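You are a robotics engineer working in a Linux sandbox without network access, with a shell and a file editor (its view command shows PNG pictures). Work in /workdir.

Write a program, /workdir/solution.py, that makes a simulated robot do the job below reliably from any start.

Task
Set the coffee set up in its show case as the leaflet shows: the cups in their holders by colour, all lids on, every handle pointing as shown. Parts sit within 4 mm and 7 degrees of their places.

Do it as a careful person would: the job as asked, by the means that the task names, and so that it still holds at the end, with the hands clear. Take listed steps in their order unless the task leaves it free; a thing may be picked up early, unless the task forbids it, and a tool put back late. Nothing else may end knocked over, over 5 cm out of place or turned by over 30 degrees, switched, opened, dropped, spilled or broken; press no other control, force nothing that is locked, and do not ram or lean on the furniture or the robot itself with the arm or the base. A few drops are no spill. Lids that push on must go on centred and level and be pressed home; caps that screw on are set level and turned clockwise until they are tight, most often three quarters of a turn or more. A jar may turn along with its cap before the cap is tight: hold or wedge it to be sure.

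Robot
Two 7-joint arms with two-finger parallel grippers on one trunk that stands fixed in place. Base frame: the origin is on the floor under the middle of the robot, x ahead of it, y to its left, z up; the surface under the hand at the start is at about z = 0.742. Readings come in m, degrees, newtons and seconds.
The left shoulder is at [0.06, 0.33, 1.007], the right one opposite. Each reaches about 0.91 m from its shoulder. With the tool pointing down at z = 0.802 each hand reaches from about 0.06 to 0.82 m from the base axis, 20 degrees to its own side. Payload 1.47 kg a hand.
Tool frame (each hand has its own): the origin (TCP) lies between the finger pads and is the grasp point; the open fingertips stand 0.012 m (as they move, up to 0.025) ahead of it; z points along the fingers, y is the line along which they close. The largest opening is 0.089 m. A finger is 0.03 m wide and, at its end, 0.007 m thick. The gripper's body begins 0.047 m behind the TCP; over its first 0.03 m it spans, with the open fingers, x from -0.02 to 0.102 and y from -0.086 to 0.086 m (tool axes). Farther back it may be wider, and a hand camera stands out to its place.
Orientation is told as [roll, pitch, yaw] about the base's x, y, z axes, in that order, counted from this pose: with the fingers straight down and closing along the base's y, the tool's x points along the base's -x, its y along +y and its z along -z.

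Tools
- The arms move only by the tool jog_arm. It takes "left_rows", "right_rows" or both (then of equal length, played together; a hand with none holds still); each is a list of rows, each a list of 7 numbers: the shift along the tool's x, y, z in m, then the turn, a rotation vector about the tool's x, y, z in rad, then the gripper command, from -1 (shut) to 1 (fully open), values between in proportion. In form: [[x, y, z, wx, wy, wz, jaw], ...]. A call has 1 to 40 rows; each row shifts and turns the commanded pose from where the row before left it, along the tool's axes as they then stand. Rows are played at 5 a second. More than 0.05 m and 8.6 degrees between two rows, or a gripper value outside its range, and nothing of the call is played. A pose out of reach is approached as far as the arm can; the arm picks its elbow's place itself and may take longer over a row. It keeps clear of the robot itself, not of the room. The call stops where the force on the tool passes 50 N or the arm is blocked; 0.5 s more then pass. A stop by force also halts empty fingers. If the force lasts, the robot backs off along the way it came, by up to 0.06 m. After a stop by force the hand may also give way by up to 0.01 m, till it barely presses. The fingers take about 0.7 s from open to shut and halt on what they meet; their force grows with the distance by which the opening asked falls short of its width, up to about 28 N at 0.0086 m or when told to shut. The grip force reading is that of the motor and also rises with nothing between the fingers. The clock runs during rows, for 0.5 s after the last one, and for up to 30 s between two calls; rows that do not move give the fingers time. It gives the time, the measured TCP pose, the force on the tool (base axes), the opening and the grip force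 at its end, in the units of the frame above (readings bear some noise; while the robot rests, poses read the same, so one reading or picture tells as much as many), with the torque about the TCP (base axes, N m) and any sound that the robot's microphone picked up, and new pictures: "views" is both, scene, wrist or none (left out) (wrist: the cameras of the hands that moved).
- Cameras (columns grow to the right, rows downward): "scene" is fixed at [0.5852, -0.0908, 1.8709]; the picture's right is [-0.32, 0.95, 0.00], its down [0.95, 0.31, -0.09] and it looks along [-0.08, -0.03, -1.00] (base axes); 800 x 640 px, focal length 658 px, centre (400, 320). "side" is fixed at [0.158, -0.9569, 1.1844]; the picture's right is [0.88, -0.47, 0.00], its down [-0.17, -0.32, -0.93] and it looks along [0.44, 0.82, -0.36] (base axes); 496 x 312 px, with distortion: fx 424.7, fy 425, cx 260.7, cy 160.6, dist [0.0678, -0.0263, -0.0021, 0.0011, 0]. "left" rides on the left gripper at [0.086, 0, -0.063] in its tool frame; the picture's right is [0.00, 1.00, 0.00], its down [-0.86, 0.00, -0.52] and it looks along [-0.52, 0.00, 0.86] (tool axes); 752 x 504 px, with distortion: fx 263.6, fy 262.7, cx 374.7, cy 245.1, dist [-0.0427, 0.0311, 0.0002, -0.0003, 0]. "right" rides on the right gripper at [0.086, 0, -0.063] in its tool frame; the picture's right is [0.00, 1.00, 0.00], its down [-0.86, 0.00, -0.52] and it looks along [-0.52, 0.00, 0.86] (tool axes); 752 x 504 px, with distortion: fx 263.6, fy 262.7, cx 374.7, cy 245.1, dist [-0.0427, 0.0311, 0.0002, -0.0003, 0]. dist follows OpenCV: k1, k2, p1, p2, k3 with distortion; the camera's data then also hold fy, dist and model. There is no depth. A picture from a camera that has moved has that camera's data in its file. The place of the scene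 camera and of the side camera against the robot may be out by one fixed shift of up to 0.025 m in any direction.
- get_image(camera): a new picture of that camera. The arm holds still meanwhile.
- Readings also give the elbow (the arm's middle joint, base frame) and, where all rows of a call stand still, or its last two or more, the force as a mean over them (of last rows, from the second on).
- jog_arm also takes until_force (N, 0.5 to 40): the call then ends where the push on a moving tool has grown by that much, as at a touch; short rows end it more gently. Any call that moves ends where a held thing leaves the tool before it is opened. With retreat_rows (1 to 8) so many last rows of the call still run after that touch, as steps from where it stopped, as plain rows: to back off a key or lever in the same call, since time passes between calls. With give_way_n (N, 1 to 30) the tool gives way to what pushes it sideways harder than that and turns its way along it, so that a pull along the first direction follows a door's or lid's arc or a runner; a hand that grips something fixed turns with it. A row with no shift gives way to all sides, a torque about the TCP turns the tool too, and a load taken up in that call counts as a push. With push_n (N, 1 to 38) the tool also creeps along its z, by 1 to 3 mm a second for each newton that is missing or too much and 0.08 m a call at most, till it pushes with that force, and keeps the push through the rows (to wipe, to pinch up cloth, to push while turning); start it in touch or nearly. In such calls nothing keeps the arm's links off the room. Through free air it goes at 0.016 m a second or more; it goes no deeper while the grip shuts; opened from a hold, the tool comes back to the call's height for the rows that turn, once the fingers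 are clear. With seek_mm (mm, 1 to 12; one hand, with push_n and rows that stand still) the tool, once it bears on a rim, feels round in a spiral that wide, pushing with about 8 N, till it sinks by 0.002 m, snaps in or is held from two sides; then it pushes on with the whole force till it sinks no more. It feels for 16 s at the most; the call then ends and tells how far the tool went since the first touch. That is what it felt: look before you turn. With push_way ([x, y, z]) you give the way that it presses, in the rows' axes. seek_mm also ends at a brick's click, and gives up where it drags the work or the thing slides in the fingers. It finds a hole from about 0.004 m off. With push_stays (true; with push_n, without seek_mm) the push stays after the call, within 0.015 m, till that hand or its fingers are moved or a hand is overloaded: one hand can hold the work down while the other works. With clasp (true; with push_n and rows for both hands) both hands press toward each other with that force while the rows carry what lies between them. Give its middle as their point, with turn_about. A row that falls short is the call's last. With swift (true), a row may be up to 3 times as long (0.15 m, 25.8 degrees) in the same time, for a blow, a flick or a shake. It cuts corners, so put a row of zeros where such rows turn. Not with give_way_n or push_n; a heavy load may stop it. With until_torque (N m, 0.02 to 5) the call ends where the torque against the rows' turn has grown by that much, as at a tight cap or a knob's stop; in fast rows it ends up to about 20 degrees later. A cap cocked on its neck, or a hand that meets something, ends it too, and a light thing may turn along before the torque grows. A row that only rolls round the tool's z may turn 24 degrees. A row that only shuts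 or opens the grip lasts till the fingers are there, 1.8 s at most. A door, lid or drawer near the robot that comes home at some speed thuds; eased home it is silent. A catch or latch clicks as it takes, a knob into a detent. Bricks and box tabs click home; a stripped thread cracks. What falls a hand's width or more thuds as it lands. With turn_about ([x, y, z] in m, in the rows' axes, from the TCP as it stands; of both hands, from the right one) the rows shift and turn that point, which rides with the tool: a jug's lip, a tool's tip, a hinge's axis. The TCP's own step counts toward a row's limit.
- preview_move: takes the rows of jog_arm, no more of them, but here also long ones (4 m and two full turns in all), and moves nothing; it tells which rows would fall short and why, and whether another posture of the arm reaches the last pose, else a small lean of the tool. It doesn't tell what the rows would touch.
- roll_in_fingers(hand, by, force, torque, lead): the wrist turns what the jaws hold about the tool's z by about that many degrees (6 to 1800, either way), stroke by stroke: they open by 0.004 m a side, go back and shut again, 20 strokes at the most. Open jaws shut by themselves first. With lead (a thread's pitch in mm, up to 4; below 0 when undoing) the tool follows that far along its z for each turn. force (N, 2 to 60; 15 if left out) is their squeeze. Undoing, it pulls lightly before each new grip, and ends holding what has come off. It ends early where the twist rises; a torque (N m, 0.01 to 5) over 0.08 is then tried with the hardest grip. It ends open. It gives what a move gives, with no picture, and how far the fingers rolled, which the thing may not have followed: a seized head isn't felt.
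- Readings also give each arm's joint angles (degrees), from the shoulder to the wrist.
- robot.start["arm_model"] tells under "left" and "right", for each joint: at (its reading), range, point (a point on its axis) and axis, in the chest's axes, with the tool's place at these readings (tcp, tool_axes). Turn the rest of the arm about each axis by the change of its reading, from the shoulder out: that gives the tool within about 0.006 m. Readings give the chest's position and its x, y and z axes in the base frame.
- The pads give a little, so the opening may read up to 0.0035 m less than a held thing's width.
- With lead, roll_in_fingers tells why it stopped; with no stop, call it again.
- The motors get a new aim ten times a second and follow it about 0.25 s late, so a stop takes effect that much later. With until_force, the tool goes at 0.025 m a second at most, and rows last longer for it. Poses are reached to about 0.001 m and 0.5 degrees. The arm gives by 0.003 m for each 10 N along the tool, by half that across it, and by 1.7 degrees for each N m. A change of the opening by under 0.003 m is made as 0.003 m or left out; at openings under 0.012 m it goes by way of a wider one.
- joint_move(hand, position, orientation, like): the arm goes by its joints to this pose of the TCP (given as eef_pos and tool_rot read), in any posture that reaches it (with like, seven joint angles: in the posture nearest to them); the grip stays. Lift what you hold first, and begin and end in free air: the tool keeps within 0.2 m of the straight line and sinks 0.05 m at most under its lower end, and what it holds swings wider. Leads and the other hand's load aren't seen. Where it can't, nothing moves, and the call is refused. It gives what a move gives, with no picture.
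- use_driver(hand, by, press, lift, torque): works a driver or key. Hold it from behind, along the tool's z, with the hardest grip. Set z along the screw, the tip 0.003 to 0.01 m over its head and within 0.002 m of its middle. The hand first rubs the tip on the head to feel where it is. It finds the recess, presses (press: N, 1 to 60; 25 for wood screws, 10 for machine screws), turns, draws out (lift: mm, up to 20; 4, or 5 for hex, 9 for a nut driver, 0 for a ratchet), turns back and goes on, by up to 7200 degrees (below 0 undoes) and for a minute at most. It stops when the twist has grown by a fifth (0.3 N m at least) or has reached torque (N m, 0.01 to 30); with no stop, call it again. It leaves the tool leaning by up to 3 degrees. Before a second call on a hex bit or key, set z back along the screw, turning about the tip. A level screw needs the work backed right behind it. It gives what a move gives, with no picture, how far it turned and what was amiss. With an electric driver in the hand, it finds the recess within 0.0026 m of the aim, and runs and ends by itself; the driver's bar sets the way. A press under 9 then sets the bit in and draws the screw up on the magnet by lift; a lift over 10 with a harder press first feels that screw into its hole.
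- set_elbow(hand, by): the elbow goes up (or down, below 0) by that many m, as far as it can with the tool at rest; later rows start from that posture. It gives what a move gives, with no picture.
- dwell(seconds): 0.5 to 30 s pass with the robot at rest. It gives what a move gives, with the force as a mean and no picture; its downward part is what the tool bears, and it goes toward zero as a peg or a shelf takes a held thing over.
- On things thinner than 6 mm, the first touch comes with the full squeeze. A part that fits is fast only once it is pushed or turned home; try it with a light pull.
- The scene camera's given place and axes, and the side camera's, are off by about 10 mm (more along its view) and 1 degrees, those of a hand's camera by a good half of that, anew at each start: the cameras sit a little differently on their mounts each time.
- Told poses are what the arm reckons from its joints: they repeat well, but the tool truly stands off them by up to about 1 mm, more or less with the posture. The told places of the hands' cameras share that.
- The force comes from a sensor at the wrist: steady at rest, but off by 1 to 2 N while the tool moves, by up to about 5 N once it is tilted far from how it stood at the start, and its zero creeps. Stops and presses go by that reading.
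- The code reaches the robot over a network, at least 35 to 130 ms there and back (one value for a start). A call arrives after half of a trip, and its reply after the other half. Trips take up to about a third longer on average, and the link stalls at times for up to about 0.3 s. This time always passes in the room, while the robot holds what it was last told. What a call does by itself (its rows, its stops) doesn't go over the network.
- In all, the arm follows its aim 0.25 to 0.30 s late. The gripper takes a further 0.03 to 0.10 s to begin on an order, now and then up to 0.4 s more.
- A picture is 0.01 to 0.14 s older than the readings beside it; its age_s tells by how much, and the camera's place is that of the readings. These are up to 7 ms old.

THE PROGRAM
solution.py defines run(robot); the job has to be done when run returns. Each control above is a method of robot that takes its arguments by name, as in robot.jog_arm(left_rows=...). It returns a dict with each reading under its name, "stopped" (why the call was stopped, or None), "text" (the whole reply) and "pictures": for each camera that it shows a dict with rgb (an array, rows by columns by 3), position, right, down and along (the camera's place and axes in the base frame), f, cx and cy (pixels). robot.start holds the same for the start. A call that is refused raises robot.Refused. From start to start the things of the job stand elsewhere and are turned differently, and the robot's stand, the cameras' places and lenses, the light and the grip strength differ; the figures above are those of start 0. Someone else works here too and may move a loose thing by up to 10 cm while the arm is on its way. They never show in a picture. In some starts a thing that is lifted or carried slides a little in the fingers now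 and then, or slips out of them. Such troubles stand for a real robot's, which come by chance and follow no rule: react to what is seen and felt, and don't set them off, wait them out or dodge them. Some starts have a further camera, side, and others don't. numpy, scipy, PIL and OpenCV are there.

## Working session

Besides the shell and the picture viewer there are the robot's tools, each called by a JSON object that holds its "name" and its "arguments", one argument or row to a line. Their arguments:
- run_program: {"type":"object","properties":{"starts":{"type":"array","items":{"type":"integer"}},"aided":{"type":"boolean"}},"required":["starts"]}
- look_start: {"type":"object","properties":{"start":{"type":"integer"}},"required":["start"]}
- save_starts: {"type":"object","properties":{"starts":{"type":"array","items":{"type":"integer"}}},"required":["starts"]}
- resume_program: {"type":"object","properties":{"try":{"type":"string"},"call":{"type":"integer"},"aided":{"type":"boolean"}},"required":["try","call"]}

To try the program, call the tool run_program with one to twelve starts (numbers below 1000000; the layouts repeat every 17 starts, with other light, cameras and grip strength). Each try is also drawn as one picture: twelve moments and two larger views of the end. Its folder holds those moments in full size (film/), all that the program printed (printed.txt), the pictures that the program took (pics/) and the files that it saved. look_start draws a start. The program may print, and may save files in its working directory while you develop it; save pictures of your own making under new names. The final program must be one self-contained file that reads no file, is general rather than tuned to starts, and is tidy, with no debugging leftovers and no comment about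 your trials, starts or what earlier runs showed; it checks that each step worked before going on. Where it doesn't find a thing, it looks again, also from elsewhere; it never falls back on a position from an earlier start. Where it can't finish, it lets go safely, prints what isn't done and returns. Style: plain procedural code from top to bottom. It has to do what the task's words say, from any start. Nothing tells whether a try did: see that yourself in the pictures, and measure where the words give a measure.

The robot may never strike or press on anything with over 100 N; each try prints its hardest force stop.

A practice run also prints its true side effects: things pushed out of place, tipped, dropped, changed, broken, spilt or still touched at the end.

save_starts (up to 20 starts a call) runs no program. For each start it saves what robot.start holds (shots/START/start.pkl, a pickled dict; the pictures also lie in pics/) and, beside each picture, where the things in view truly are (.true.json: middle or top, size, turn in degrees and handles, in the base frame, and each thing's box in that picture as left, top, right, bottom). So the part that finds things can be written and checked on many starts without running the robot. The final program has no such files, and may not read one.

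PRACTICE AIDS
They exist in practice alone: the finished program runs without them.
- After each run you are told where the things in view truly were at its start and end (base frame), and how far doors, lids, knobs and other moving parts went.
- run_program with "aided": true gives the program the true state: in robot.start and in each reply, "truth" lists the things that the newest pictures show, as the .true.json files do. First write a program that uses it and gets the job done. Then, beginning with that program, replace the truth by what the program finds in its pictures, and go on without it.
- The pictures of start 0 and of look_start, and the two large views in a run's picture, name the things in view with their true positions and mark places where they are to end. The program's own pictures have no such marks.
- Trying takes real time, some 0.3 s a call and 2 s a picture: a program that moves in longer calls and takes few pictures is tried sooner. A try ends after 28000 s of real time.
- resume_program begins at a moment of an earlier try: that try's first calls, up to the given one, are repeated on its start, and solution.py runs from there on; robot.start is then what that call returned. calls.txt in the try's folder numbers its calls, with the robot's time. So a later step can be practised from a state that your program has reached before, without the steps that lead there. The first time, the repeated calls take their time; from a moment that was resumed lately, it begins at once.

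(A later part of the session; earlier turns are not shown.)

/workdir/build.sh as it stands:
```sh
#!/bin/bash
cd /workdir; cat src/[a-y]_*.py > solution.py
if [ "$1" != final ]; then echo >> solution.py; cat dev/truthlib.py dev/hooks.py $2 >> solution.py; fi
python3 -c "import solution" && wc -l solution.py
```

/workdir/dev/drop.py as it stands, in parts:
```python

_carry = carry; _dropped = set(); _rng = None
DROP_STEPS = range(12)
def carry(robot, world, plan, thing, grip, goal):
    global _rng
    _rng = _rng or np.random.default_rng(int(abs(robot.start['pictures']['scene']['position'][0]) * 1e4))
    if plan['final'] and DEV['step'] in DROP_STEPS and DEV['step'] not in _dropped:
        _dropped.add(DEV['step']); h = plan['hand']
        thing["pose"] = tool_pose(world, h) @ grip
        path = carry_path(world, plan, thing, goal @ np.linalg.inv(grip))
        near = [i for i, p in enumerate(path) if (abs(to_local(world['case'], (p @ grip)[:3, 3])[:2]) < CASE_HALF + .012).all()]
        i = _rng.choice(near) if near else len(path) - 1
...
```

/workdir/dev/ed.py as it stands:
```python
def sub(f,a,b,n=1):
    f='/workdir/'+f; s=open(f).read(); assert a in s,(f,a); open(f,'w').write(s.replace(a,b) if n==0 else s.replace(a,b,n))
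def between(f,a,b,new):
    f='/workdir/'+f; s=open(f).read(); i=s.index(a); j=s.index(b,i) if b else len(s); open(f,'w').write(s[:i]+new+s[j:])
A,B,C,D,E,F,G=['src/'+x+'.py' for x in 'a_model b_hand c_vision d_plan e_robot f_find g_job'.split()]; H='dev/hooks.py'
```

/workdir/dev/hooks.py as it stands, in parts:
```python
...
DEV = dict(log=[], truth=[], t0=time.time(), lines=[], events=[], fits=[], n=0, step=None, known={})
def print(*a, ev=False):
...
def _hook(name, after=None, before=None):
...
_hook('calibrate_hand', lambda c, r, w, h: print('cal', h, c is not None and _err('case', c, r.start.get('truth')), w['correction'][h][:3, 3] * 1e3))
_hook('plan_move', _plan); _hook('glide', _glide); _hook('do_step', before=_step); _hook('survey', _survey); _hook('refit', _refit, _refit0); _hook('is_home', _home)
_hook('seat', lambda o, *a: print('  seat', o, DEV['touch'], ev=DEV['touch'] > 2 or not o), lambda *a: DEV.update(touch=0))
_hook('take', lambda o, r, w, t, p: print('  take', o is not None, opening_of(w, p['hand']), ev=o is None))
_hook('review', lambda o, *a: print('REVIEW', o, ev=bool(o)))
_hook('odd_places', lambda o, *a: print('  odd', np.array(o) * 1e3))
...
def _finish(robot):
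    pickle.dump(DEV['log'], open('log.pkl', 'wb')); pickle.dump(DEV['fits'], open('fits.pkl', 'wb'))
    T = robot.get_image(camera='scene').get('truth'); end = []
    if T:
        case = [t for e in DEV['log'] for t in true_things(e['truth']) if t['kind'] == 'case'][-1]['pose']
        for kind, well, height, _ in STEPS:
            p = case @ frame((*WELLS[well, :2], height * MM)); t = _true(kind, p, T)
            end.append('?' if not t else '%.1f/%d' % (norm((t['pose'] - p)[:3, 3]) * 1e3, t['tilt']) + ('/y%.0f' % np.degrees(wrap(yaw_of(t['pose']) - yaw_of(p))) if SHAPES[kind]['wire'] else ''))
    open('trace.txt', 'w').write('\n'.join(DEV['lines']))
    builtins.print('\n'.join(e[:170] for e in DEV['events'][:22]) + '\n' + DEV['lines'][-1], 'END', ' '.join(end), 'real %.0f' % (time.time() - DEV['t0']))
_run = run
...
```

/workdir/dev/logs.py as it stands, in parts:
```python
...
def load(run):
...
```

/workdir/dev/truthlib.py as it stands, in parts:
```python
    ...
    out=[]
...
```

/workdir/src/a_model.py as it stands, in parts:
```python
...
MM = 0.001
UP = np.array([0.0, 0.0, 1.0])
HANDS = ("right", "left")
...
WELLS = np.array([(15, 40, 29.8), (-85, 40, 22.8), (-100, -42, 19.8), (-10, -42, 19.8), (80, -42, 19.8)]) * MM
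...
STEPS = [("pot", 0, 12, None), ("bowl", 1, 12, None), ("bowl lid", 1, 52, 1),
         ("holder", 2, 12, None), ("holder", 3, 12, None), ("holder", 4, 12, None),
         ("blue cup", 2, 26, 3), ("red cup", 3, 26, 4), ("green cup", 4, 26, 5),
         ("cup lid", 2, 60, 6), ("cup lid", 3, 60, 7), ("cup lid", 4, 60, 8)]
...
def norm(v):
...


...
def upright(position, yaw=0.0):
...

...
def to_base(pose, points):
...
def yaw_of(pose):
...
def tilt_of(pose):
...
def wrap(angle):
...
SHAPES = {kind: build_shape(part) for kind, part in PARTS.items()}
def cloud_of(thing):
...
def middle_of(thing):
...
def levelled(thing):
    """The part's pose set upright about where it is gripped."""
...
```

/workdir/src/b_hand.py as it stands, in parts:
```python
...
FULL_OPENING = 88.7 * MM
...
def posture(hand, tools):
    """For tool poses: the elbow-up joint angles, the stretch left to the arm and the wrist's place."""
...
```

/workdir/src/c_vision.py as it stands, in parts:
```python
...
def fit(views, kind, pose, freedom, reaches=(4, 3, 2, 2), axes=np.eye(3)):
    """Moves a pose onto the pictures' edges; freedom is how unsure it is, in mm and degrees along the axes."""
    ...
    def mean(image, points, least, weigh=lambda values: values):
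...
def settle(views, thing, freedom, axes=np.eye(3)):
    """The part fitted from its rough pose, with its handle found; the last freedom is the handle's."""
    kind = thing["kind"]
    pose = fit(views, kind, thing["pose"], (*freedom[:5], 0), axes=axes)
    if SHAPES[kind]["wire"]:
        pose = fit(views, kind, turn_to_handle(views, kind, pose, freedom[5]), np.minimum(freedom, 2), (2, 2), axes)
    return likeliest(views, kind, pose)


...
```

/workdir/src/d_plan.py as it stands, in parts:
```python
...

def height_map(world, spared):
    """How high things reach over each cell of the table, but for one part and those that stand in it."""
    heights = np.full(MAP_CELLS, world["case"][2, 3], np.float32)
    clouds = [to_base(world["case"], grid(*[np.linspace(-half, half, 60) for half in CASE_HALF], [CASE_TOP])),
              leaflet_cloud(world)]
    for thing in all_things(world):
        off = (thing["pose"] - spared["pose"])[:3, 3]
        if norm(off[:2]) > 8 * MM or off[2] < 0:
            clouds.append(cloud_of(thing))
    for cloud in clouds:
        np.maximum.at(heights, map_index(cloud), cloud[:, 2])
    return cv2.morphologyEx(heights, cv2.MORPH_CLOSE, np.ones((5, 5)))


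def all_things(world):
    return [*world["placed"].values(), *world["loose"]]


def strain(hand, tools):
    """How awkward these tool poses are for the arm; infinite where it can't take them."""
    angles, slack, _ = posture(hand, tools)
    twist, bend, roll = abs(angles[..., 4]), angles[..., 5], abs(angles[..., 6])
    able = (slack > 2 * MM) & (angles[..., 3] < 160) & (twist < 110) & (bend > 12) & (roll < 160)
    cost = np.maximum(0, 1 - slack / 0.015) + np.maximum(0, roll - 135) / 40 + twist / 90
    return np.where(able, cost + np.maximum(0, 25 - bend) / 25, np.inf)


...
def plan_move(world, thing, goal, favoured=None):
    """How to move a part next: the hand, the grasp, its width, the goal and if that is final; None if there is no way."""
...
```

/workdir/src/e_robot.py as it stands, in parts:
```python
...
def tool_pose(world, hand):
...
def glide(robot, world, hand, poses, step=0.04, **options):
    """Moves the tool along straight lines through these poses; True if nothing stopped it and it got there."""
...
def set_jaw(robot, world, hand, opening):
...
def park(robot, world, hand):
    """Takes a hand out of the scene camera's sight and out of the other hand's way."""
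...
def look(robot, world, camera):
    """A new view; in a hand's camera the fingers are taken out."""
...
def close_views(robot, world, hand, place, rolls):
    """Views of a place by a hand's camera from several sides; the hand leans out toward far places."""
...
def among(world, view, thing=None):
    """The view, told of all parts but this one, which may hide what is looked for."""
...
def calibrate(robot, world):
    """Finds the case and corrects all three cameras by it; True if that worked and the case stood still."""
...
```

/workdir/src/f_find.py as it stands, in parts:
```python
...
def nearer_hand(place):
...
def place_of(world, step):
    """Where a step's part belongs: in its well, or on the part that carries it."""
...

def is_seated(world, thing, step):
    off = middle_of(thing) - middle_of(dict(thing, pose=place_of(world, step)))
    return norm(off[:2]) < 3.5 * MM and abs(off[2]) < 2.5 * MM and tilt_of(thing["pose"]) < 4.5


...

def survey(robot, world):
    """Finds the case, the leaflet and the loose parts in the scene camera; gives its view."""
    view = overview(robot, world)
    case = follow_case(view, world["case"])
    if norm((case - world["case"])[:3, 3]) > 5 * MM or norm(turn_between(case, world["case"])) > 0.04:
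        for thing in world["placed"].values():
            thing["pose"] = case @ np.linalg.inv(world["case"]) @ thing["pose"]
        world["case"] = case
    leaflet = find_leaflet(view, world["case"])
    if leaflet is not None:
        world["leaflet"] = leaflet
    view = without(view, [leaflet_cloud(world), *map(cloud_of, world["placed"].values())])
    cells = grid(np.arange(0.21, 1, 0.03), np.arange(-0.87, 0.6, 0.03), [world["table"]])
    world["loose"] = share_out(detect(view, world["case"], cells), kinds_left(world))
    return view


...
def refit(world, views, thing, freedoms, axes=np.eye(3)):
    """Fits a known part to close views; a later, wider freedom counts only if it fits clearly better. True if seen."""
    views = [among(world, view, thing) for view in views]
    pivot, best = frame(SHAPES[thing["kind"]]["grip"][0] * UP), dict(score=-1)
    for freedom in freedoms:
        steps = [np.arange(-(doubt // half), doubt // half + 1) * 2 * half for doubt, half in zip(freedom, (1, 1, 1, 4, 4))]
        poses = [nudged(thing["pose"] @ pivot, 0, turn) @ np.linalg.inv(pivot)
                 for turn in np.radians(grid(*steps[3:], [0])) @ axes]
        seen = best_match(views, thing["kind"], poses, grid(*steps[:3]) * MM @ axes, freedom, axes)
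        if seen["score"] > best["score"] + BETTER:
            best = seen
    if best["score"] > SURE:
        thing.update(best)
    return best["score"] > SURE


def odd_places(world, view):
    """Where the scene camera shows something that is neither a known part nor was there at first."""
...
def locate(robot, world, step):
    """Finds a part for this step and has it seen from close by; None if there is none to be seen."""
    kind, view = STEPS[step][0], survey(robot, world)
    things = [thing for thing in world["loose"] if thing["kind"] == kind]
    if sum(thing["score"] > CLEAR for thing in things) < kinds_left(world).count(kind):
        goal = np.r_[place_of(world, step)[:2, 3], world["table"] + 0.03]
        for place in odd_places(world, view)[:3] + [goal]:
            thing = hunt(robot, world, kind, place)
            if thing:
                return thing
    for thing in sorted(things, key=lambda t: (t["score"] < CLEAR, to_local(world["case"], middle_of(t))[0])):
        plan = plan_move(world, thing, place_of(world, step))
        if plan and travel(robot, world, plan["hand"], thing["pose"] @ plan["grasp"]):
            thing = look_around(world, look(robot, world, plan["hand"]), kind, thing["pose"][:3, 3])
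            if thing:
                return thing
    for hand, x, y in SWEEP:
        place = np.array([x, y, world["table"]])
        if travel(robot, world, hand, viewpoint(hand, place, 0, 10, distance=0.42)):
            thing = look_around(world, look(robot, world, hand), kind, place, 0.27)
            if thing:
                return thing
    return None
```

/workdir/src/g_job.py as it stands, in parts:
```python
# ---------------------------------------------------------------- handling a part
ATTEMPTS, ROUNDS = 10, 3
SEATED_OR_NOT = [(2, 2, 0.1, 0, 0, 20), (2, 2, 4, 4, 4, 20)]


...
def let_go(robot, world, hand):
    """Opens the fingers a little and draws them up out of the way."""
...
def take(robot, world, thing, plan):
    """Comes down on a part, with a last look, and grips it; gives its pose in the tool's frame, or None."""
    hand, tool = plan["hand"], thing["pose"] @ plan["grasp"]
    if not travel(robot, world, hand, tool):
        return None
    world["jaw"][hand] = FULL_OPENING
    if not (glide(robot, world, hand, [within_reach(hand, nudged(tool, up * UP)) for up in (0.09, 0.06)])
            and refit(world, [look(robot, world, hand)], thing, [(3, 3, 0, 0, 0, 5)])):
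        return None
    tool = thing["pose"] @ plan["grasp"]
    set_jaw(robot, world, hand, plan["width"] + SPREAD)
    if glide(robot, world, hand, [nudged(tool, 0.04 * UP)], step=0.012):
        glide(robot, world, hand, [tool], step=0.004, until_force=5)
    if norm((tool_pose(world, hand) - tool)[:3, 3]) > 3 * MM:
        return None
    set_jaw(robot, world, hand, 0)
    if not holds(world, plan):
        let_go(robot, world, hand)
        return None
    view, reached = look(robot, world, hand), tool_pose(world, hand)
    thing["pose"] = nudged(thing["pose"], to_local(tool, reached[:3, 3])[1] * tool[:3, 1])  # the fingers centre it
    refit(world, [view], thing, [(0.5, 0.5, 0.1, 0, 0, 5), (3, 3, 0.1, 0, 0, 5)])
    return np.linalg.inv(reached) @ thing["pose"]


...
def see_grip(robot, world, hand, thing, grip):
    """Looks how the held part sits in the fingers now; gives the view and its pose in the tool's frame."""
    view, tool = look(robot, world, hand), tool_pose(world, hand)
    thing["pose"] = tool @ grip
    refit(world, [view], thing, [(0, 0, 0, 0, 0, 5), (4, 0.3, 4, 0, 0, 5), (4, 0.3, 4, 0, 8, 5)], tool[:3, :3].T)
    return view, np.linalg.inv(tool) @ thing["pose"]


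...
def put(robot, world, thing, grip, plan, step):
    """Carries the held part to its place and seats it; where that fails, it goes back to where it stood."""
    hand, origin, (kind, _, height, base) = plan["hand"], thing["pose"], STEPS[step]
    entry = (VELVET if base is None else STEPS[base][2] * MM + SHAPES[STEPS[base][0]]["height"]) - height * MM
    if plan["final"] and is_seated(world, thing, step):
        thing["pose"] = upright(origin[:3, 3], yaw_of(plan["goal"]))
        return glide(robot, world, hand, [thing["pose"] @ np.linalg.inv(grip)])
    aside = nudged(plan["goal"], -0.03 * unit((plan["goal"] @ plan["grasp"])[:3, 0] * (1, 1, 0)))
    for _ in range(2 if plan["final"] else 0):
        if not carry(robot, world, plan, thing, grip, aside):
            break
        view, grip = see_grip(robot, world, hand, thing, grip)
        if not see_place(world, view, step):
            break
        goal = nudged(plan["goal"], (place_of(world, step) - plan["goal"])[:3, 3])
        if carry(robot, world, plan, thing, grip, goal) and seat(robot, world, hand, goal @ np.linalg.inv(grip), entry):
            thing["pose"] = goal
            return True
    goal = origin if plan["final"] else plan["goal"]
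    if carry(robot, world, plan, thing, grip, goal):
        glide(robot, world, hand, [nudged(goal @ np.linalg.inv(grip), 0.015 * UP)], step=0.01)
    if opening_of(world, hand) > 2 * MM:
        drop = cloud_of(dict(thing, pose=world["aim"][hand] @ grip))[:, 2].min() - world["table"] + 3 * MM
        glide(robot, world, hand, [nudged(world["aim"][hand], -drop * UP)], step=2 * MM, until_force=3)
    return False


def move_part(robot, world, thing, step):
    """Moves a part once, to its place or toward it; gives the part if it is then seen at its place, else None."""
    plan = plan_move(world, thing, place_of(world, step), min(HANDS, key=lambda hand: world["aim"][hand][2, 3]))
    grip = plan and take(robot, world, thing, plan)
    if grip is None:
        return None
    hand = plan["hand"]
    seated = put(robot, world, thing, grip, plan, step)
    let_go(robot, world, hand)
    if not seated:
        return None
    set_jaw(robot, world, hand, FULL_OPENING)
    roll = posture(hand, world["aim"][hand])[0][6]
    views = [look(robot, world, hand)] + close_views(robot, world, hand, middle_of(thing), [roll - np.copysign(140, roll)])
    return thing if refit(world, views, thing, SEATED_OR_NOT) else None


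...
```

```bash
cd /workdir && sed -n '1,24p' runs/012_start5/trace.txt | cut -c1-190; grep review runs/012_start5/trace.txt | cut -c1-150; sed -n '/STEP 3/,/STEP 7/p' runs/012_start5/trace.txt | cut -c1-170; python3 - <<'E'
import json,glob
for f in glob.glob('shots/5/pics/*scene.true.json'):
    for t in json.load(open(f)):
        if 'case' in t['name'] or 'pot' in t['name']: print(t)
E
ls runs/011_start5/pics | tail -70 | tr '\n' ' '
```

```text
cal left err[-0.6  1.  -0.1] y0.0 tilt 0.0/0 [-3.3  0.7 10.4]
cal right err[ 0.2  0.6 -1. ] y-0.3 tilt 0.0/0 [-2.5 -1.4 -3.9]
STEP 0 pot #36 t 53.9 real 35
  plan pot [677.4 193.8] s0.83 err[ 3.1  0.2 -0.7] y-0.6 tilt 0.0/0 right cost 2.9 final lean 24>24 j7 -5>-124 slack 10 55
  plan pot [674.6 194. ] s0.86 err[ 0.3  0.5 -0.7] y-0.7 tilt 0.0/0 right cost 1.8 final lean 24>24 j7 -4>-124 slack 12 55
  refit #44 take pot True s0.84 moved [-0.2  0.1  0. ] [0.  0.  0.1] err[ 0.1  0.6 -0.7] y-0.6 tilt 0.0/0
  refit #50 take pot True s0.75 moved [-0.4  0.1  0.1] [0.  0.  2.7] err[-0.1  0.5 -0.9] y2.1 tilt 0.0/0
  take True 0.052
  refit #53 see_grip pot True s0.52 moved [0.4 0.2 0. ] [0.7 0.3 3.7] err[-1.5  0.2  2.7] y4.0 tilt 0.7/3
   touch #56 [-0.7 -0.2  9.7] [-0.5, -0.9, -1.2] [0.02, 0.05, -0.01]
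   touch #58 [ 0.4  0.4 11.8] [-0.2, -0.7, 0.5] [0.08, -0.04, -0.03]
   touch #60 [-0.5 -0.3 10.1] [-0.2, -0.5, -0.9] [0.05, -0.03, -0.03]
   touch #62 [ 0.3 -0.4 10.8] [0.7, -1.4, -0.2] [0.05, 0.0, -0.01]
   touch #64 [-0.7  0.  11.7] [0.0, -0.9, 0.6] [0.05, -0.02, -0.02]
   touch #66 [0.1 0.3 2.3] [-0.3, -0.1, 0.0] [0.05, -0.01, -0.03]
  seat True 6
  refit #75 move_part pot True s0.68 moved [-0.3  0.3  0. ] [ 0.   0.  -3.8] err[-1.4 -0.2 -0.7] y0.8 tilt 0.0/0
  home True [-0.3  0.3  0. ] tilt 0.0 yaw -3.8
STEP 1 bowl #75 t 113.3 real 83
  plan bowl [558.1  86.1] s0.65 err[ 4.1  2.1 -1.2] y0.0 tilt 0.0/0 right cost 0.0 final lean 0>0 j7 10>6 slack 75 67
  plan bowl [554.4  85.2] s0.66 err[ 0.4  1.2 -1.2] y0.0 tilt 0.0/0 right cost -1.0 final lean 0>0 j7 10>6 slack 78 67
  refit #84 take bowl True s0.72 moved [-0.5 -1.3  0. ] [0. 0. 0.] err[-0.2 -0.2 -1.2] y0.0 tilt 0.0/0
  refit #90 take bowl True s0.54 moved [-0.2  0.1  0. ] [0. 0. 0.] err[-1.4 -0.1 -1.2] y0.0 tilt 0.0/0
  take True 0.0588
  refit #456 review cup lid True s0.77 moved [-0.2  0.9  0.1] [0. 0. 0.] err[-0.6  0.5 -1.1] y0.0 tilt 0.0/0
  refit #456 review cup lid True s0.76 moved [-0.1  0.6  0.3] [0. 0. 0.] err[ 0.4  0.8 -0.9] y0.0 tilt 0.0/0
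  refit #456 review cup lid True s0.74 moved [0.4 0.2 0.2] [0. 0. 0.] err[ 0.6  0.2 -1. ] y0.0 tilt 0.0/0
  refit #456 review green cup False s0.95 moved [0. 0. 0.] [0. 0. 0.] err[ 0.4 -0.7 -1.2] y0.0 tilt 0.0/0
  refit #456 review red cup True s0.81 moved [-0.2  0.2  0. ] [0. 0. 0.] err[ 0.2  0.2 -1.2] y0.0 tilt 0.0/0
  refit #456 review blue cup False s0.94 moved [0. 0. 0.] [0. 0. 0.] err[-0.5 -0.3 -1.2] y0.0 tilt 0.0/0
  refit #456 review holder False s0.80 moved [0. 0. 0.] [0. 0. 0.] err[-0.1  0.3 -1.2] y-1.4 tilt 0.0/0
  refit #456 review holder False s0.71 moved [0. 0. 0.] [0. 0. 0.] err[-0.1 -0.8 -1.2] y0.5 tilt 0.0/0
  refit #456 review holder False s0.68 moved [0. 0. 0.] [0. 0. 0.] err[-0.5 -0.1 -1.2] y-2.5 tilt 0.0/0
  refit #456 review bowl lid True s0.72 moved [-0.  -0.7  0.2] [0. 0. 0.] err[ 0.3  0.  -1. ] y0.0 tilt 0.0/0
  refit #456 review bowl False s0.79 moved [0. 0. 0.] [0. 0. 0.] err[ 0.2  0.3 -1.2] y0.0 tilt 0.0/0
  refit #456 review pot True s0.58 moved [ 1.  -0.1  0.3] [ 0.   0.  -0.4] err[-0.5 -0.3 -0.4] y0.4 tilt 0.0/0
STEP 3 holder #135 t 211.6 real 150
  plan holder [798.7  33.5] s0.78 err[ 2.5 -1.4 -1.2] y1.1 tilt 0.0/0 left cost 5.5 RELAY [530.   16.7] tilt 0 lean 24>24 j7 -16>128 slack 24 122
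  plan holder [796.   35.5] s0.80 err[-0.2  0.6 -1.2] y0.8 tilt 0.0/0 left cost 3.8 RELAY [690.  126.7] tilt 0 lean 24>24 j7 -16>-112 slack 27 50
  refit #144 take holder True s0.81 moved [-0.3  0.1  0. ] [ 0.   0.  -0.7] err[-0.5  0.7 -1.2] y0.0 tilt 0.0/0
  refit #150 take holder True s0.74 moved [ 1.  0. -0.] [0.  0.  0.8] err[-0.4  0.9 -1.2] y0.8 tilt 0.0/0
  take True 0.052
  survey moved [('holder', 129)]
  plan holder [692.9 126.7] s0.72 err[ 3.2  0.1 -1.2] y1.1 tilt 0.0/0 left cost 0.6 final lean 6>6 j7 95>-11 slack 59 41
  plan holder [689.8 126.9] s0.59 err[ 0.1  0.3 -1.2] y0.1 tilt 0.0/0 left cost -0.4 final lean 6>6 j7 94>-11 slack 63 41
  refit #165 take holder True s0.80 moved [-0.8 -0.2  0. ] [ 0.   0.  -0.6] err[-0.8  0.1 -1.2] y-0.5 tilt 0.0/0
  refit #171 take holder True s0.71 moved [-0.5 -0.   0.1] [ 0.  0. -0.] err[-1.2  0.1 -1.1] y-0.5 tilt 0.0/0
  take True 0.0524
  refit #174 see_grip holder True s0.77 moved [-0.1 -0.2  2.4] [0.  0.  1.9] err[0.3 0.8 1.2] y1.5 tilt 0.3/0
   touch #177 [ 0.7 -0.9  2.4] [0.5, 0.0, 0.2] [-0.06, 0.04, 0.02]
  seat True 1
  refit #186 move_part holder True s0.72 moved [ 0.5 -0.6  0. ] [ 0.   0.  -2.4] err[-0.5  0.9 -1.2] y-0.8 tilt 0.0/0
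  home True [ 0.5 -0.6  0. ] tilt 0.0 yaw -2.8
STEP 4 holder #186 t 297.2 real 226
  plan holder [649.4   5.1] s0.72 err[ 3.2 -0.6 -1.2] y1.1 tilt 0.0/0 right cost 0.4 final lean 0>0 j7 -78>92 slack 46 169
  plan holder [646.3   5.3] s0.64 err[ 0.1 -0.4 -1.2] y-0.7 tilt 0.0/0 right cost -0.6 final lean 0>0 j7 -76>92 slack 49 169
  refit #195 take holder True s0.78 moved [-0.1 -0.4  0. ] [ 0.   0.  -0.7] err[ 0.  -0.8 -1.2] y-1.4 tilt 0.0/0
  refit #201 take holder True s0.58 moved [ 0.1 -0.5  0.1] [0.  0.  1.7] err[ 0.3 -1.2 -1.1] y0.3 tilt 0.0/0
  take True 0.0524
   STOP glide in row 10 (right hand): the held thing left the tool; the co
  survey moved [('holder', 27)]
  plan holder [629.3 -13.2] s0.71 err[ 2.8 -0.1 -1.2] y1.8 tilt 0.0/0 right cost 0.3 final lean 0>0 j7 -11>92 slack 73 169
  plan holder [626.7 -12.7] s0.79 err[ 0.1  0.3 -1.2] y0.1 tilt 0.0/0 right cost -0.7 final lean 0>0 j7 -9>92 slack 75 169
  refit #214 take holder True s0.73 moved [-0.5 -0.3  0. ] [ 0.   0.  -0.1] err[-0.3  0.  -1.2] y0.0 tilt 0.0/0
  refit #220 take holder True s0.57 moved [-0.8  0.1  0.2] [ 0.   0.  -0.1] err[-1.1  0.1 -1. ] y-0.1 tilt 0.0/0
  take True 0.052
  refit #223 see_grip holder True s0.60 moved [0. 0. 0.] [0.  0.  0.1] err[ 0.5  1.8 -1. ] y0.1 tilt 0.1/0
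   touch #226 [0.6 0.5 0.2] [-0.1, -0.2, 0.5] [0.01, -0.02, 0.0]
  seat True 1
  refit #235 move_part holder True s0.75 moved [ 0.4 -0.5 -0. ] [ 0.   0.  -1.4] err[ 0.2  0.1 -1.2] y-1.5 tilt 0.0/0
  home True [ 0.4 -0.5 -0. ] tilt 0.0 yaw -1.1
STEP 5 holder #235 t 375.6 real 299
  plan holder [478.9 -92.6] s0.72 err[ 5.3  1.8 -1.2] y-0.2 tilt 0.0/0 right cost 0.2 final lean 0>0 j7 24>-67 slack 242 188
  plan holder [473.8 -94.4] s0.77 err[ 0.2 -0.1 -1.2] y-1.1 tilt 0.0/0 right cost -0.8 final lean 0>0 j7 -5>-97 slack 248 188
  refit #244 take holder True s0.79 moved [-0.2 -0.2  0. ] [0.  0.  0.7] err[ 0.  -0.3 -1.2] y-0.4 tilt 0.0/0
  refit #250 take holder True s0.72 moved [-0.5 -0.5  0.1] [ 0.   0.  -0.6] err[-0.6 -0.7 -1.1] y-1.1 tilt 0.0/0
  take True 0.0524
  refit #253 see_grip holder True s0.62 moved [ 0. -0.  0.] [ 0.  -0.  -2.1] err[ 0.7 -0.8 -0.8] y-2.6 tilt 0.2/0
   touch #256 [ 0.6 -0.3  0. ] [0.3, -0.3, 0.4] [0.05, 0.0, 0.0]
  seat True 1
  refit #265 move_part holder True s0.75 moved [ 0.4  1.2 -0. ] [0.  0.  1.8] err[ 0.1  0.2 -1.2] y-1.6 tilt 0.0/0
  home True [ 0.4  1.2 -0. ] tilt 0.0 yaw 1.9
STEP 6 blue cup #265 t 421.3 real 343
  plan blue cup [ 761.1 -413.2] s0.85 err[ 0.1 -0.2 -1.2] y0.0 tilt 0.0/0 right cost 0.3 final lean 6>6 j7 25>12 slack 41 161
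  plan blue cup [ 761.5 -412.6] s0.89 err[ 0.5  0.4 -1.2] y0.0 tilt 0.0/0 right cost -0.7 final lean 6>6 j7 -40>-39 slack 38 156
  refit #274 take blue cup True s0.89 moved [-0.4 -0.5  0. ] [0. 0. 0.] err[ 0.1 -0.1 -1.2] y0.0 tilt 0.0/0
  refit #280 take blue cup True s0.84 moved [-0.5  0.2  0. ] [0. 0. 0.] err[-0.5  0.2 -1.2] y0.0 tilt 0.0/0
  take True 0.0452
  refit #283 see_grip blue cup True s0.80 moved [0. 0. 0.] [0. 0. 0.] err[-0.2  0.1 -0.2] y0.0 tilt 0.1/0
  refit #283 see_place holder True s0.68 moved [ 0.1 -1.1  0. ] [ 0.   0.  -1.7] err[-0.5 -0.1 -1.2] y-2.5 tilt 0.0/0
   touch #286 [-0.3 -0.4  0.6] [0.0, -0.4, 0.6] [0.07, -0.05, -0.01]
  seat True 1
  refit #295 move_part blue cup True s0.93 moved [ 0.2 -0.2  0.1] [0. 0. 0.] err[-0.2 -0.1 -1.1] y0.0 tilt 0.0/0
  home True [ 0.2 -0.2  0.1] tilt 0.0 yaw 0.0
STEP 7 red cup #295 t 468.3 real 381
554_right.json 554_right.png 560_right.json 560_right.png 563_right.json 563_right.png 571_right.json 571_right.png 575_right.json 575_right.png 578_scene.json 578_scene.png 581_right.json 581_right.png 584_right.json 584_right.png 587_right.json 587_right.png 591_right.json 591_right.png 597_right.json 597_right.png 603_right.json 603_right.png 607_right.json 607_right.png 610_scene.json 610_scene.png 613_right.json 613_right.png 616_right.json 616_right.png 619_right.json 619_right.png 622_right.json 622_right.png 625_right.json 625_right.png 628_right.json 628_right.png 632_right.json 632_right.png 635_right.json 635_right.png 638_right.json 638_right.png 641_right.json 641_right.png 644_right.json 644_right.png 647_right.json 647_right.png 651_right.json 651_right.png 654_right.json 654_right.png 657_right.json 657_right.png 661_left.json 661_left.png 664_left.json 664_left.png 666_scene.json 666_scene.png 669_right.json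 669_right.png 672_right.json 672_right.png 675_right.json 675_right.png Traceback (most recent call last):
  File "<stdin>", line 4, in <module>
TypeError: string indices must be integers, not 'str'
```

```bash
cd /workdir && cat > dev/yaw.py <<'E'
import re,glob,sys,numpy as np
rows={}
for f in sorted(sum((glob.glob('runs/%s*/trace.txt'%a) for a in sys.argv[1:]),[])):
    last=None
    for l in open(f):
        m=re.match(r'\s+refit #\d+ (\w+) (pot|holder) True s([\d.]+) moved \[(.*?)\] \[(.*?)\] err\[(.*?)\] y(\S+) tilt (\S+)',l)
        if m:
            by=m[1]+('2' if m[1]=='take' and last=='take' else ''); last=by
            t=float(m[5].split()[2]); y=float(m[7])
            rows.setdefault((m[2],by),[]).append((y-t,y))
for k,v in sorted(rows.items()):
    v=np.array(v); print(k,len(v),'before rms %.1f max %.1f | after rms %.1f max %.1f'%(np.sqrt((v[:,0]**2).mean()),abs(v[:,0]).max(),np.sqrt((v[:,1]**2).mean()),abs(v[:,1]).max()))
    if k[1] in('take2','see_grip'): print('   ',' '.join('%.0f>%.0f'%tuple(x) for x in v))
E
python3 dev/yaw.py 009 010 012; grep -h "home" runs/009*/trace.txt runs/01[02]*/trace.txt | awk '{print $NF}' | grep -v '^-\?0.0$' | sort -n | tr '\n' ' '
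```

```text
('holder', 'move_part') 24 before rms 1.3 max 3.4 | after rms 1.5 max 2.9
('holder', 'review') 7 before rms 1.5 max 3.1 | after rms 1.2 max 1.7
('holder', 'see_grip') 24 before rms 1.3 max 3.8 | after rms 1.3 max 4.0
    -0>1 -0>-0 -1>-1 1>1 -0>-0 -1>-1 -1>2 0>0 -2>-4 1>1 0>-1 -1>-1 -4>-0 -1>-1 -1>-1 1>1 0>1 -1>-1 4>1 0>0 1>0 -0>2 0>0 -0>-3
('holder', 'see_place') 25 before rms 1.5 max 2.9 | after rms 1.1 max 2.5
('holder', 'take') 33 before rms 1.0 max 2.6 | after rms 1.0 max 2.1
('holder', 'take2') 33 before rms 0.9 max 2.1 | after rms 1.1 max 3.7
    -0>-0 -0>0 -1>-1 -1>-2 -1>1 -2>-1 1>1 -1>-1 -0>0 0>-0 0>-1 1>1 -2>-2 -1>-0 1>1 0>-0 -1>-4 1>0 -0>-0 -2>0 0>-0 -1>-1 0>0 -0>0 -2>-1 0>3 -0>-0 1>2 0>1 -0>-0 -1>0 0>-0 -1>-1
('pot', 'move_part') 8 before rms 1.7 max 4.6 | after rms 0.7 max 1.2
('pot', 'review') 4 before rms 0.6 max 0.8 | after rms 0.5 max 0.8
('pot', 'see_grip') 8 before rms 0.8 max 1.5 | after rms 1.6 max 4.0
    -1>-1 -1>-1 0>0 -1>-0 1>-1 -2>-1 0>-1 0>4
('pot', 'take') 9 before rms 0.5 max 0.7 | after rms 0.4 max 0.6
('pot', 'take2') 9 before rms 0.4 max 0.6 | after rms 0.9 max 2.1
    -1>-0 -0>-0 0>0 0>0 -0>-1 0>1 -1>-1 -0>-1 -1>2
-4.1 -4.1 -3.8 -3.6 -2.8 -2.7 -2.1 -2.1 -1.9 -1.8 -1.6 -1.5 -1.3 -1.2 -1.2 -1.1 -1.1 -1.0 -1.0 -1.0 -0.9 -0.8 -0.8 -0.8 -0.6 -0.4 -0.3 -0.3 -0.2 -0.2 -0.1 0.2 0.3 0.3 0.4 0.5 0.7 0.7 0.7 0.8 1.0 1.2 1.8 1.9 2.1 4.2 
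```

```bash
cd /workdir && cat > /tmp/e1.py <<'E'
exec(open('dev/ed.py').read())
sub(C,'''    if SHAPES[kind]["wire"]:
        pose = fit(views, kind, turn_to_handle''','''    if SHAPES[kind]["wire"] and freedom[5]:
        pose = fit(views, kind, turn_to_handle''')
sub(D,'''def height_map(world, spared):''','''def all_things(world):
    return [*world["placed"].values(), *world["loose"]]


def stands_in(thing, base):
    """True for the base itself and for the parts that are stacked on it."""
    off = (thing["pose"] - base["pose"])[:3, 3]
    return norm(off[:2]) < 8 * MM and off[2] >= 0


def height_map(world, spared):''')
sub(D,'''    for thing in all_things(world):
        off = (thing["pose"] - spared["pose"])[:3, 3]
        if norm(off[:2]) > 8 * MM or off[2] < 0:
            clouds.append(cloud_of(thing))
    for cloud in clouds:''','''    for cloud in clouds + [cloud_of(thing) for thing in all_things(world) if not stands_in(thing, spared)]:''')
sub(D,'''def all_things(world):
    return [*world["placed"].values(), *world["loose"]]


def strain''','def strain')
between(F,'def is_seated','def survey','''def handle_error(world, thing):
    """By how many degrees a part's handle points off the way that the leaflet shows."""
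    turn = wrap(yaw_of(thing["pose"]) - yaw_of(world["case"]))
    return abs(np.degrees(turn)) if SHAPES[thing["kind"]]["wire"] else 0


def is_seated(world, thing, step):
    """True if the part sits in this step's place, so that it needs a small twist at most."""
    off = middle_of(thing) - middle_of(dict(thing, pose=place_of(world, step)))
    return (norm(off[:2]) < 3.5 * MM and abs(off[2]) < 2.5 * MM
            and tilt_of(thing["pose"]) < 4.5 and handle_error(world, thing) < 20)


def is_covered(world, thing):
    return any(other is not thing and stands_in(other, thing) for other in world["placed"].values())


''')
sub(F,'''    views = [among(world, view, thing) for view in views]
    pivot, best''','''    views = [among(world, view, thing) for view in views]
    if is_covered(world, thing):  # what it carries vouches for its place, so only the handle is looked at
        thing["pose"] = settle(views, thing, (0, 0, 0, 0, 0, 10))["pose"]
        return True
    pivot, best''')
sub(F,'''        goal = np.r_[place_of(world, step)[:2, 3], world["table"] + 0.03]
        for place in odd_places(world, view)[:3] + [goal]:''','''        wells = to_base(world["case"], np.c_[np.roll(WELLS, -STEPS[step][1], 0)[:, :2], [0.03] * len(WELLS)])
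        for place in [*odd_places(world, view)[:3], *wells[:1 if things else None]]:''')
sub(G,'[(0.5, 0.5, 0.1, 0, 0, 5), (3, 3, 0.1, 0, 0, 5)]','[(0.5, 0.5, 0.1, 0, 0, 0), (3, 3, 0.1, 0, 0, 5)]')
sub(G,'[(0, 0, 0, 0, 0, 5), (4, 0.3, 4, 0, 0, 5), (4, 0.3, 4, 0, 8, 5)]','[(0, 0, 0, 0, 0, 0), (4, 0.3, 4, 0, 0, 0), (4, 0.3, 4, 0, 8, 5)]')
sub(G,'''    if plan["final"] and is_seated(world, thing, step):
        thing["pose"] = upright(origin[:3, 3], yaw_of(plan["goal"]))
        return glide(robot, world, hand, [thing["pose"] @ np.linalg.inv(grip)])
''','')
between(G,'def move_part',None,'''def busy_hand(world):
    return min(HANDS, key=lambda hand: world["aim"][hand][2, 3])


def check_on(robot, world, hand, thing):
    """Looks from two sides at the part that this hand has just let go of; True if it is seen about there."""
    set_jaw(robot, world, hand, FULL_OPENING)
    roll = posture(hand, world["aim"][hand])[0][6]
    views = [look(robot, world, hand)]
    views += close_views(robot, world, hand, middle_of(thing), [roll - np.copysign(140, roll)])
    return refit(world, views, thing, SEATED_OR_NOT)


def move_part(robot, world, thing, step):
    """Moves a part once, to its place or toward it; gives the part if it is then seen at its place, else None."""
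    plan = plan_move(world, thing, place_of(world, step), busy_hand(world))
    grip = plan and take(robot, world, thing, plan)
    if grip is None:
        return None
    seated = put(robot, world, thing, grip, plan, step)
    let_go(robot, world, plan["hand"])
    return thing if seated and check_on(robot, world, plan["hand"], thing) else None


def place_part(robot, world, step):
    """Brings one part to its seat, looking anew after whatever goes wrong."""
    thing = None
    for _ in range(ATTEMPTS):
        thing = thing or locate(robot, world, step)
        if thing is None:
            return
        if not is_seated(world, thing, step):
            thing = move_part(robot, world, thing, step)
        if thing and is_seated(world, thing, step):
            thing["pose"] = levelled(thing)
            thing["pose"][2, 3] = place_of(world, step)[2, 3]
            world["placed"][step] = thing
            world["loose"] = [other for other in world["loose"] if other is not thing]
            return


def point_handle(robot, world, thing):
    """Twists a seated part till its handle is seen to point along the case."""
    for _ in range(ROUNDS):
        if handle_error(world, thing) < HANDLE_AIM:
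            return
        plan = plan_move(world, thing, upright(thing["pose"][:3, 3], yaw_of(world["case"])), busy_hand(world))
        grip = take(robot, world, thing, plan) if plan and plan["final"] else None
        if grip is None:
            return
        thing["pose"] = upright(thing["pose"][:3, 3], yaw_of(world["case"]))
        glide(robot, world, plan["hand"], [thing["pose"] @ np.linalg.inv(grip)])
        let_go(robot, world, plan["hand"])
        check_on(robot, world, plan["hand"], thing)


def review(robot, world):
    """Looks the case over, from the lids down, and strikes off the parts that have left their seats."""
    survey(robot, world)
    middle = to_base(world["case"], 0.05 * UP)
    views = close_views(robot, world, nearer_hand(middle), middle, (-110, 0, 110))
    for step, thing in sorted(world["placed"].items(), reverse=True) if views else []:
        if not (refit(world, views, thing, SEATED_OR_NOT) and is_seated(world, thing, step)
                or any(STEPS[other][3] == step for other in world["placed"])):
            del world["placed"][step]


def steps_left(world):
    return [step for step in range(len(STEPS))
            if step not in world["placed"] or handle_error(world, world["placed"][step]) > HANDLE_LIMIT]


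def set_up(robot, world):
    """Goes through the leaflet's steps, looks the result over, and goes through what is left again."""
    for _ in range(ROUNDS):
        for step in steps_left(world):
            if step not in world["placed"] and STEPS[step][3] in (None, *world["placed"]):
                place_part(robot, world, step)
            if step in world["placed"]:
                point_handle(robot, world, world["placed"][step])
        review(robot, world)
        if not steps_left(world):
            return


def run(robot):
    world = dict(reading=robot.start, table=0.742, case=None, leaflet=None, placed={}, loose=[],
                 jaw={hand: FULL_OPENING for hand in HANDS}, correction={name: np.eye(4) for name in (*HANDS, "scene")})
    world["aim"] = {hand: tool_pose(world, hand) for hand in HANDS}
    if any(calibrate(robot, world) for _ in range(ROUNDS)):
        set_up(robot, world)
    for hand in HANDS:
        park(robot, world, hand)
    left = [STEPS[step][0] for step in steps_left(world)]
    print("Not in place: " + ", ".join(left) if left else "The coffee set is in its case.")
''')
sub(G,'ATTEMPTS, ROUNDS = 10, 3\n','''ATTEMPTS, ROUNDS = 10, 3
HANDLE_AIM, HANDLE_LIMIT = 3.5, 5.5  # degrees: how true a handle is set, and from where it is set anew
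''')
sub(H,"_hook('do_step', before=_step)","_hook('place_part', before=_step)")
sub(H,"_hook('is_home', _home)","_hook('is_seated', _home)")
sub(H,"_hook('review', lambda o, *a: print('REVIEW', o, ev=bool(o)))","""_hook('review', lambda o, r, w: print('REVIEW', steps_left(w), [round(float(handle_error(w, t)), 1) for t in w['placed'].values() if SHAPES[t['kind']]['wire']], ev=bool(steps_left(w))))
_hook('point_handle', lambda o, r, w, t: DEV['he'] > HANDLE_AIM and print('  twist %.1f > %.1f' % (DEV['he'], handle_error(w, t)), ev=True), lambda r, w, t: DEV.update(he=handle_error(w, t)))""")
sub(H,"DEV['events'][:22]","DEV['events'][:DEV.get('shown', 22)]")
sub('dev/drop.py','DROP_STEPS = range(12)','DROP_STEPS = range(12); DEV["shown"] = 0')
E
python3 /tmp/e1.py && ./build.sh dev dev/drop.py
```

```text
1536 solution.py
```

{"name": "run_program", "arguments": {
  "starts": [6,7],
  "aided": true
}}

```text
start 6: the program ran to its end; ended at 5571 s after 2534 calls; force stops 0; side effects: none; picture: runs/013_start6/film.png
truly, at the start (base frame, m): copper cup holder middle [0.436, -0.078, 0.771], turned -38.0 degrees; blue china cup middle [0.731, -0.403, 0.769], turned -127.0 degrees; copper cup lid middle [0.327, -0.439, 0.769], turned -2.0 degrees; copper cup holder middle [0.653, 0.074, 0.771], turned 49.0 degrees; red china cup middle [0.449, -0.294, 0.769], turned 30.0 degrees; copper cup lid middle [0.536, -0.489, 0.769], turned 167.0 degrees; copper cup holder middle [0.776, 0.037, 0.771], turned 99.0 degrees; green china cup middle [0.59, -0.4, 0.769], turned -166.0 degrees; copper cup lid middle [0.771, -0.491, 0.769], turned -89.0 degrees; tinned sweet bowl middle [0.56, 0.149, 0.772], turned 153.0 degrees; tinned bowl lid middle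 [0.645, -0.637, 0.769], turned -104.0 degrees; long-handled coffee pot middle [0.71, 0.229, 0.795], turned -76.0 degrees; velvet-lined show case middle [0.651, -0.172, 0.762], turned -94.0 degrees
truly, at the end (base frame, m): copper cup holder middle [0.425, -0.061, 0.771], turned -44.0 degrees; blue china cup middle [0.731, -0.403, 0.769], turned -127.0 degrees; copper cup lid middle [0.437, -0.128, 0.762], turned -134.0 degrees; copper cup holder middle [0.609, -0.17, 0.783], turned -97.0 degrees; red china cup middle [0.611, -0.16, 0.795], turned 10.0 degrees; copper cup lid middle [0.536, -0.489, 0.769], turned 167.0 degrees; copper cup holder middle [0.602, -0.26, 0.783], turned -94.0 degrees; green china cup middle [0.474, -0.288, 0.769], turned 30.0 degrees; copper cup lid middle [0.611, -0.16, 0.829], turned -65.0 degrees; tinned sweet bowl middle [0.66, -0.107, 0.795], turned 160.0 degrees; tinned bowl lid middle [0.645, -0.637, 0.769], turned -104.0 degrees; long-handled coffee pot middle [0.686, -0.233, 0.807], turned -95.0 degrees

Not in place: bowl, bowl lid, holder, blue cup, green cup, cup lid, cup lid END 0.2/0/y-1 42.0/0 551.9/0 90.7/0/y-3 0.8/0/y-3 1.2/0/y0 353.9/0 1.5/0 137.8/180 90.8/0 1.5/0 89.2/0 real 4859

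start 7: the program ran to its end; ended at 2371 s after 1268 calls; force stops 0; side effects: none; picture: runs/013_start7/film.png
truly, at the start (base frame, m): copper cup holder middle [0.361, -0.14, 0.772], turned 11.0 degrees; blue china cup middle [0.657, -0.509, 0.77], turned -90.0 degrees; copper cup lid middle [0.402, -0.372, 0.77], turned 15.0 degrees; copper cup holder middle [0.599, 0.049, 0.772], turned 97.0 degrees; red china cup middle [0.495, -0.508, 0.77], turned 5.0 degrees; copper cup lid middle [0.659, -0.439, 0.77], turned -82.0 degrees; copper cup holder middle [0.712, -0.009, 0.772], turned -76.0 degrees; green china cup middle [0.58, -0.425, 0.77], turned -27.0 degrees; copper cup lid middle [0.574, -0.516, 0.77], turned -92.0 degrees; tinned sweet bowl middle [0.442, 0.054, 0.773], turned -132.0 degrees; tinned bowl lid middle [0.519, -0.663, 0.77], turned -39.0 degrees; long-handled coffee pot middle [0.622, 0.23, 0.795], turned -164.0 degrees; velvet-lined show case middle [0.622, -0.226, 0.762], turned -93.0 degrees
truly, at the end (base frame, m): copper cup holder middle [0.574, -0.314, 0.784], turned -93.0 degrees; blue china cup middle [0.587, -0.123, 0.796], turned -30.0 degrees; copper cup lid middle [0.575, -0.304, 0.83], turned 142.0 degrees; copper cup holder middle [0.586, -0.134, 0.784], turned -93.0 degrees; red china cup middle [0.583, -0.214, 0.796], turned 144.0 degrees; copper cup lid middle [0.588, -0.123, 0.83], turned -56.0 degrees; copper cup holder middle [0.58, -0.225, 0.784], turned -96.0 degrees; green china cup middle [0.575, -0.304, 0.796], turned -54.0 degrees; copper cup lid middle [0.583, -0.215, 0.83], turned 39.0 degrees; tinned sweet bowl middle [0.667, -0.142, 0.785], turned -118.0 degrees; tinned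 bowl lid middle [0.668, -0.142, 0.822], turned -115.0 degrees; long-handled coffee pot middle [0.659, -0.287, 0.807], turned -94.0 degrees

The coffee set is in its case. END 1.0/0/y-1 1.4/0 2.0/0 1.3/0/y0 1.1/0/y-3 1.3/0/y0 2.0/0 2.4/0 0.9/0 2.9/0 2.7/0 0.9/0 real 1976
```

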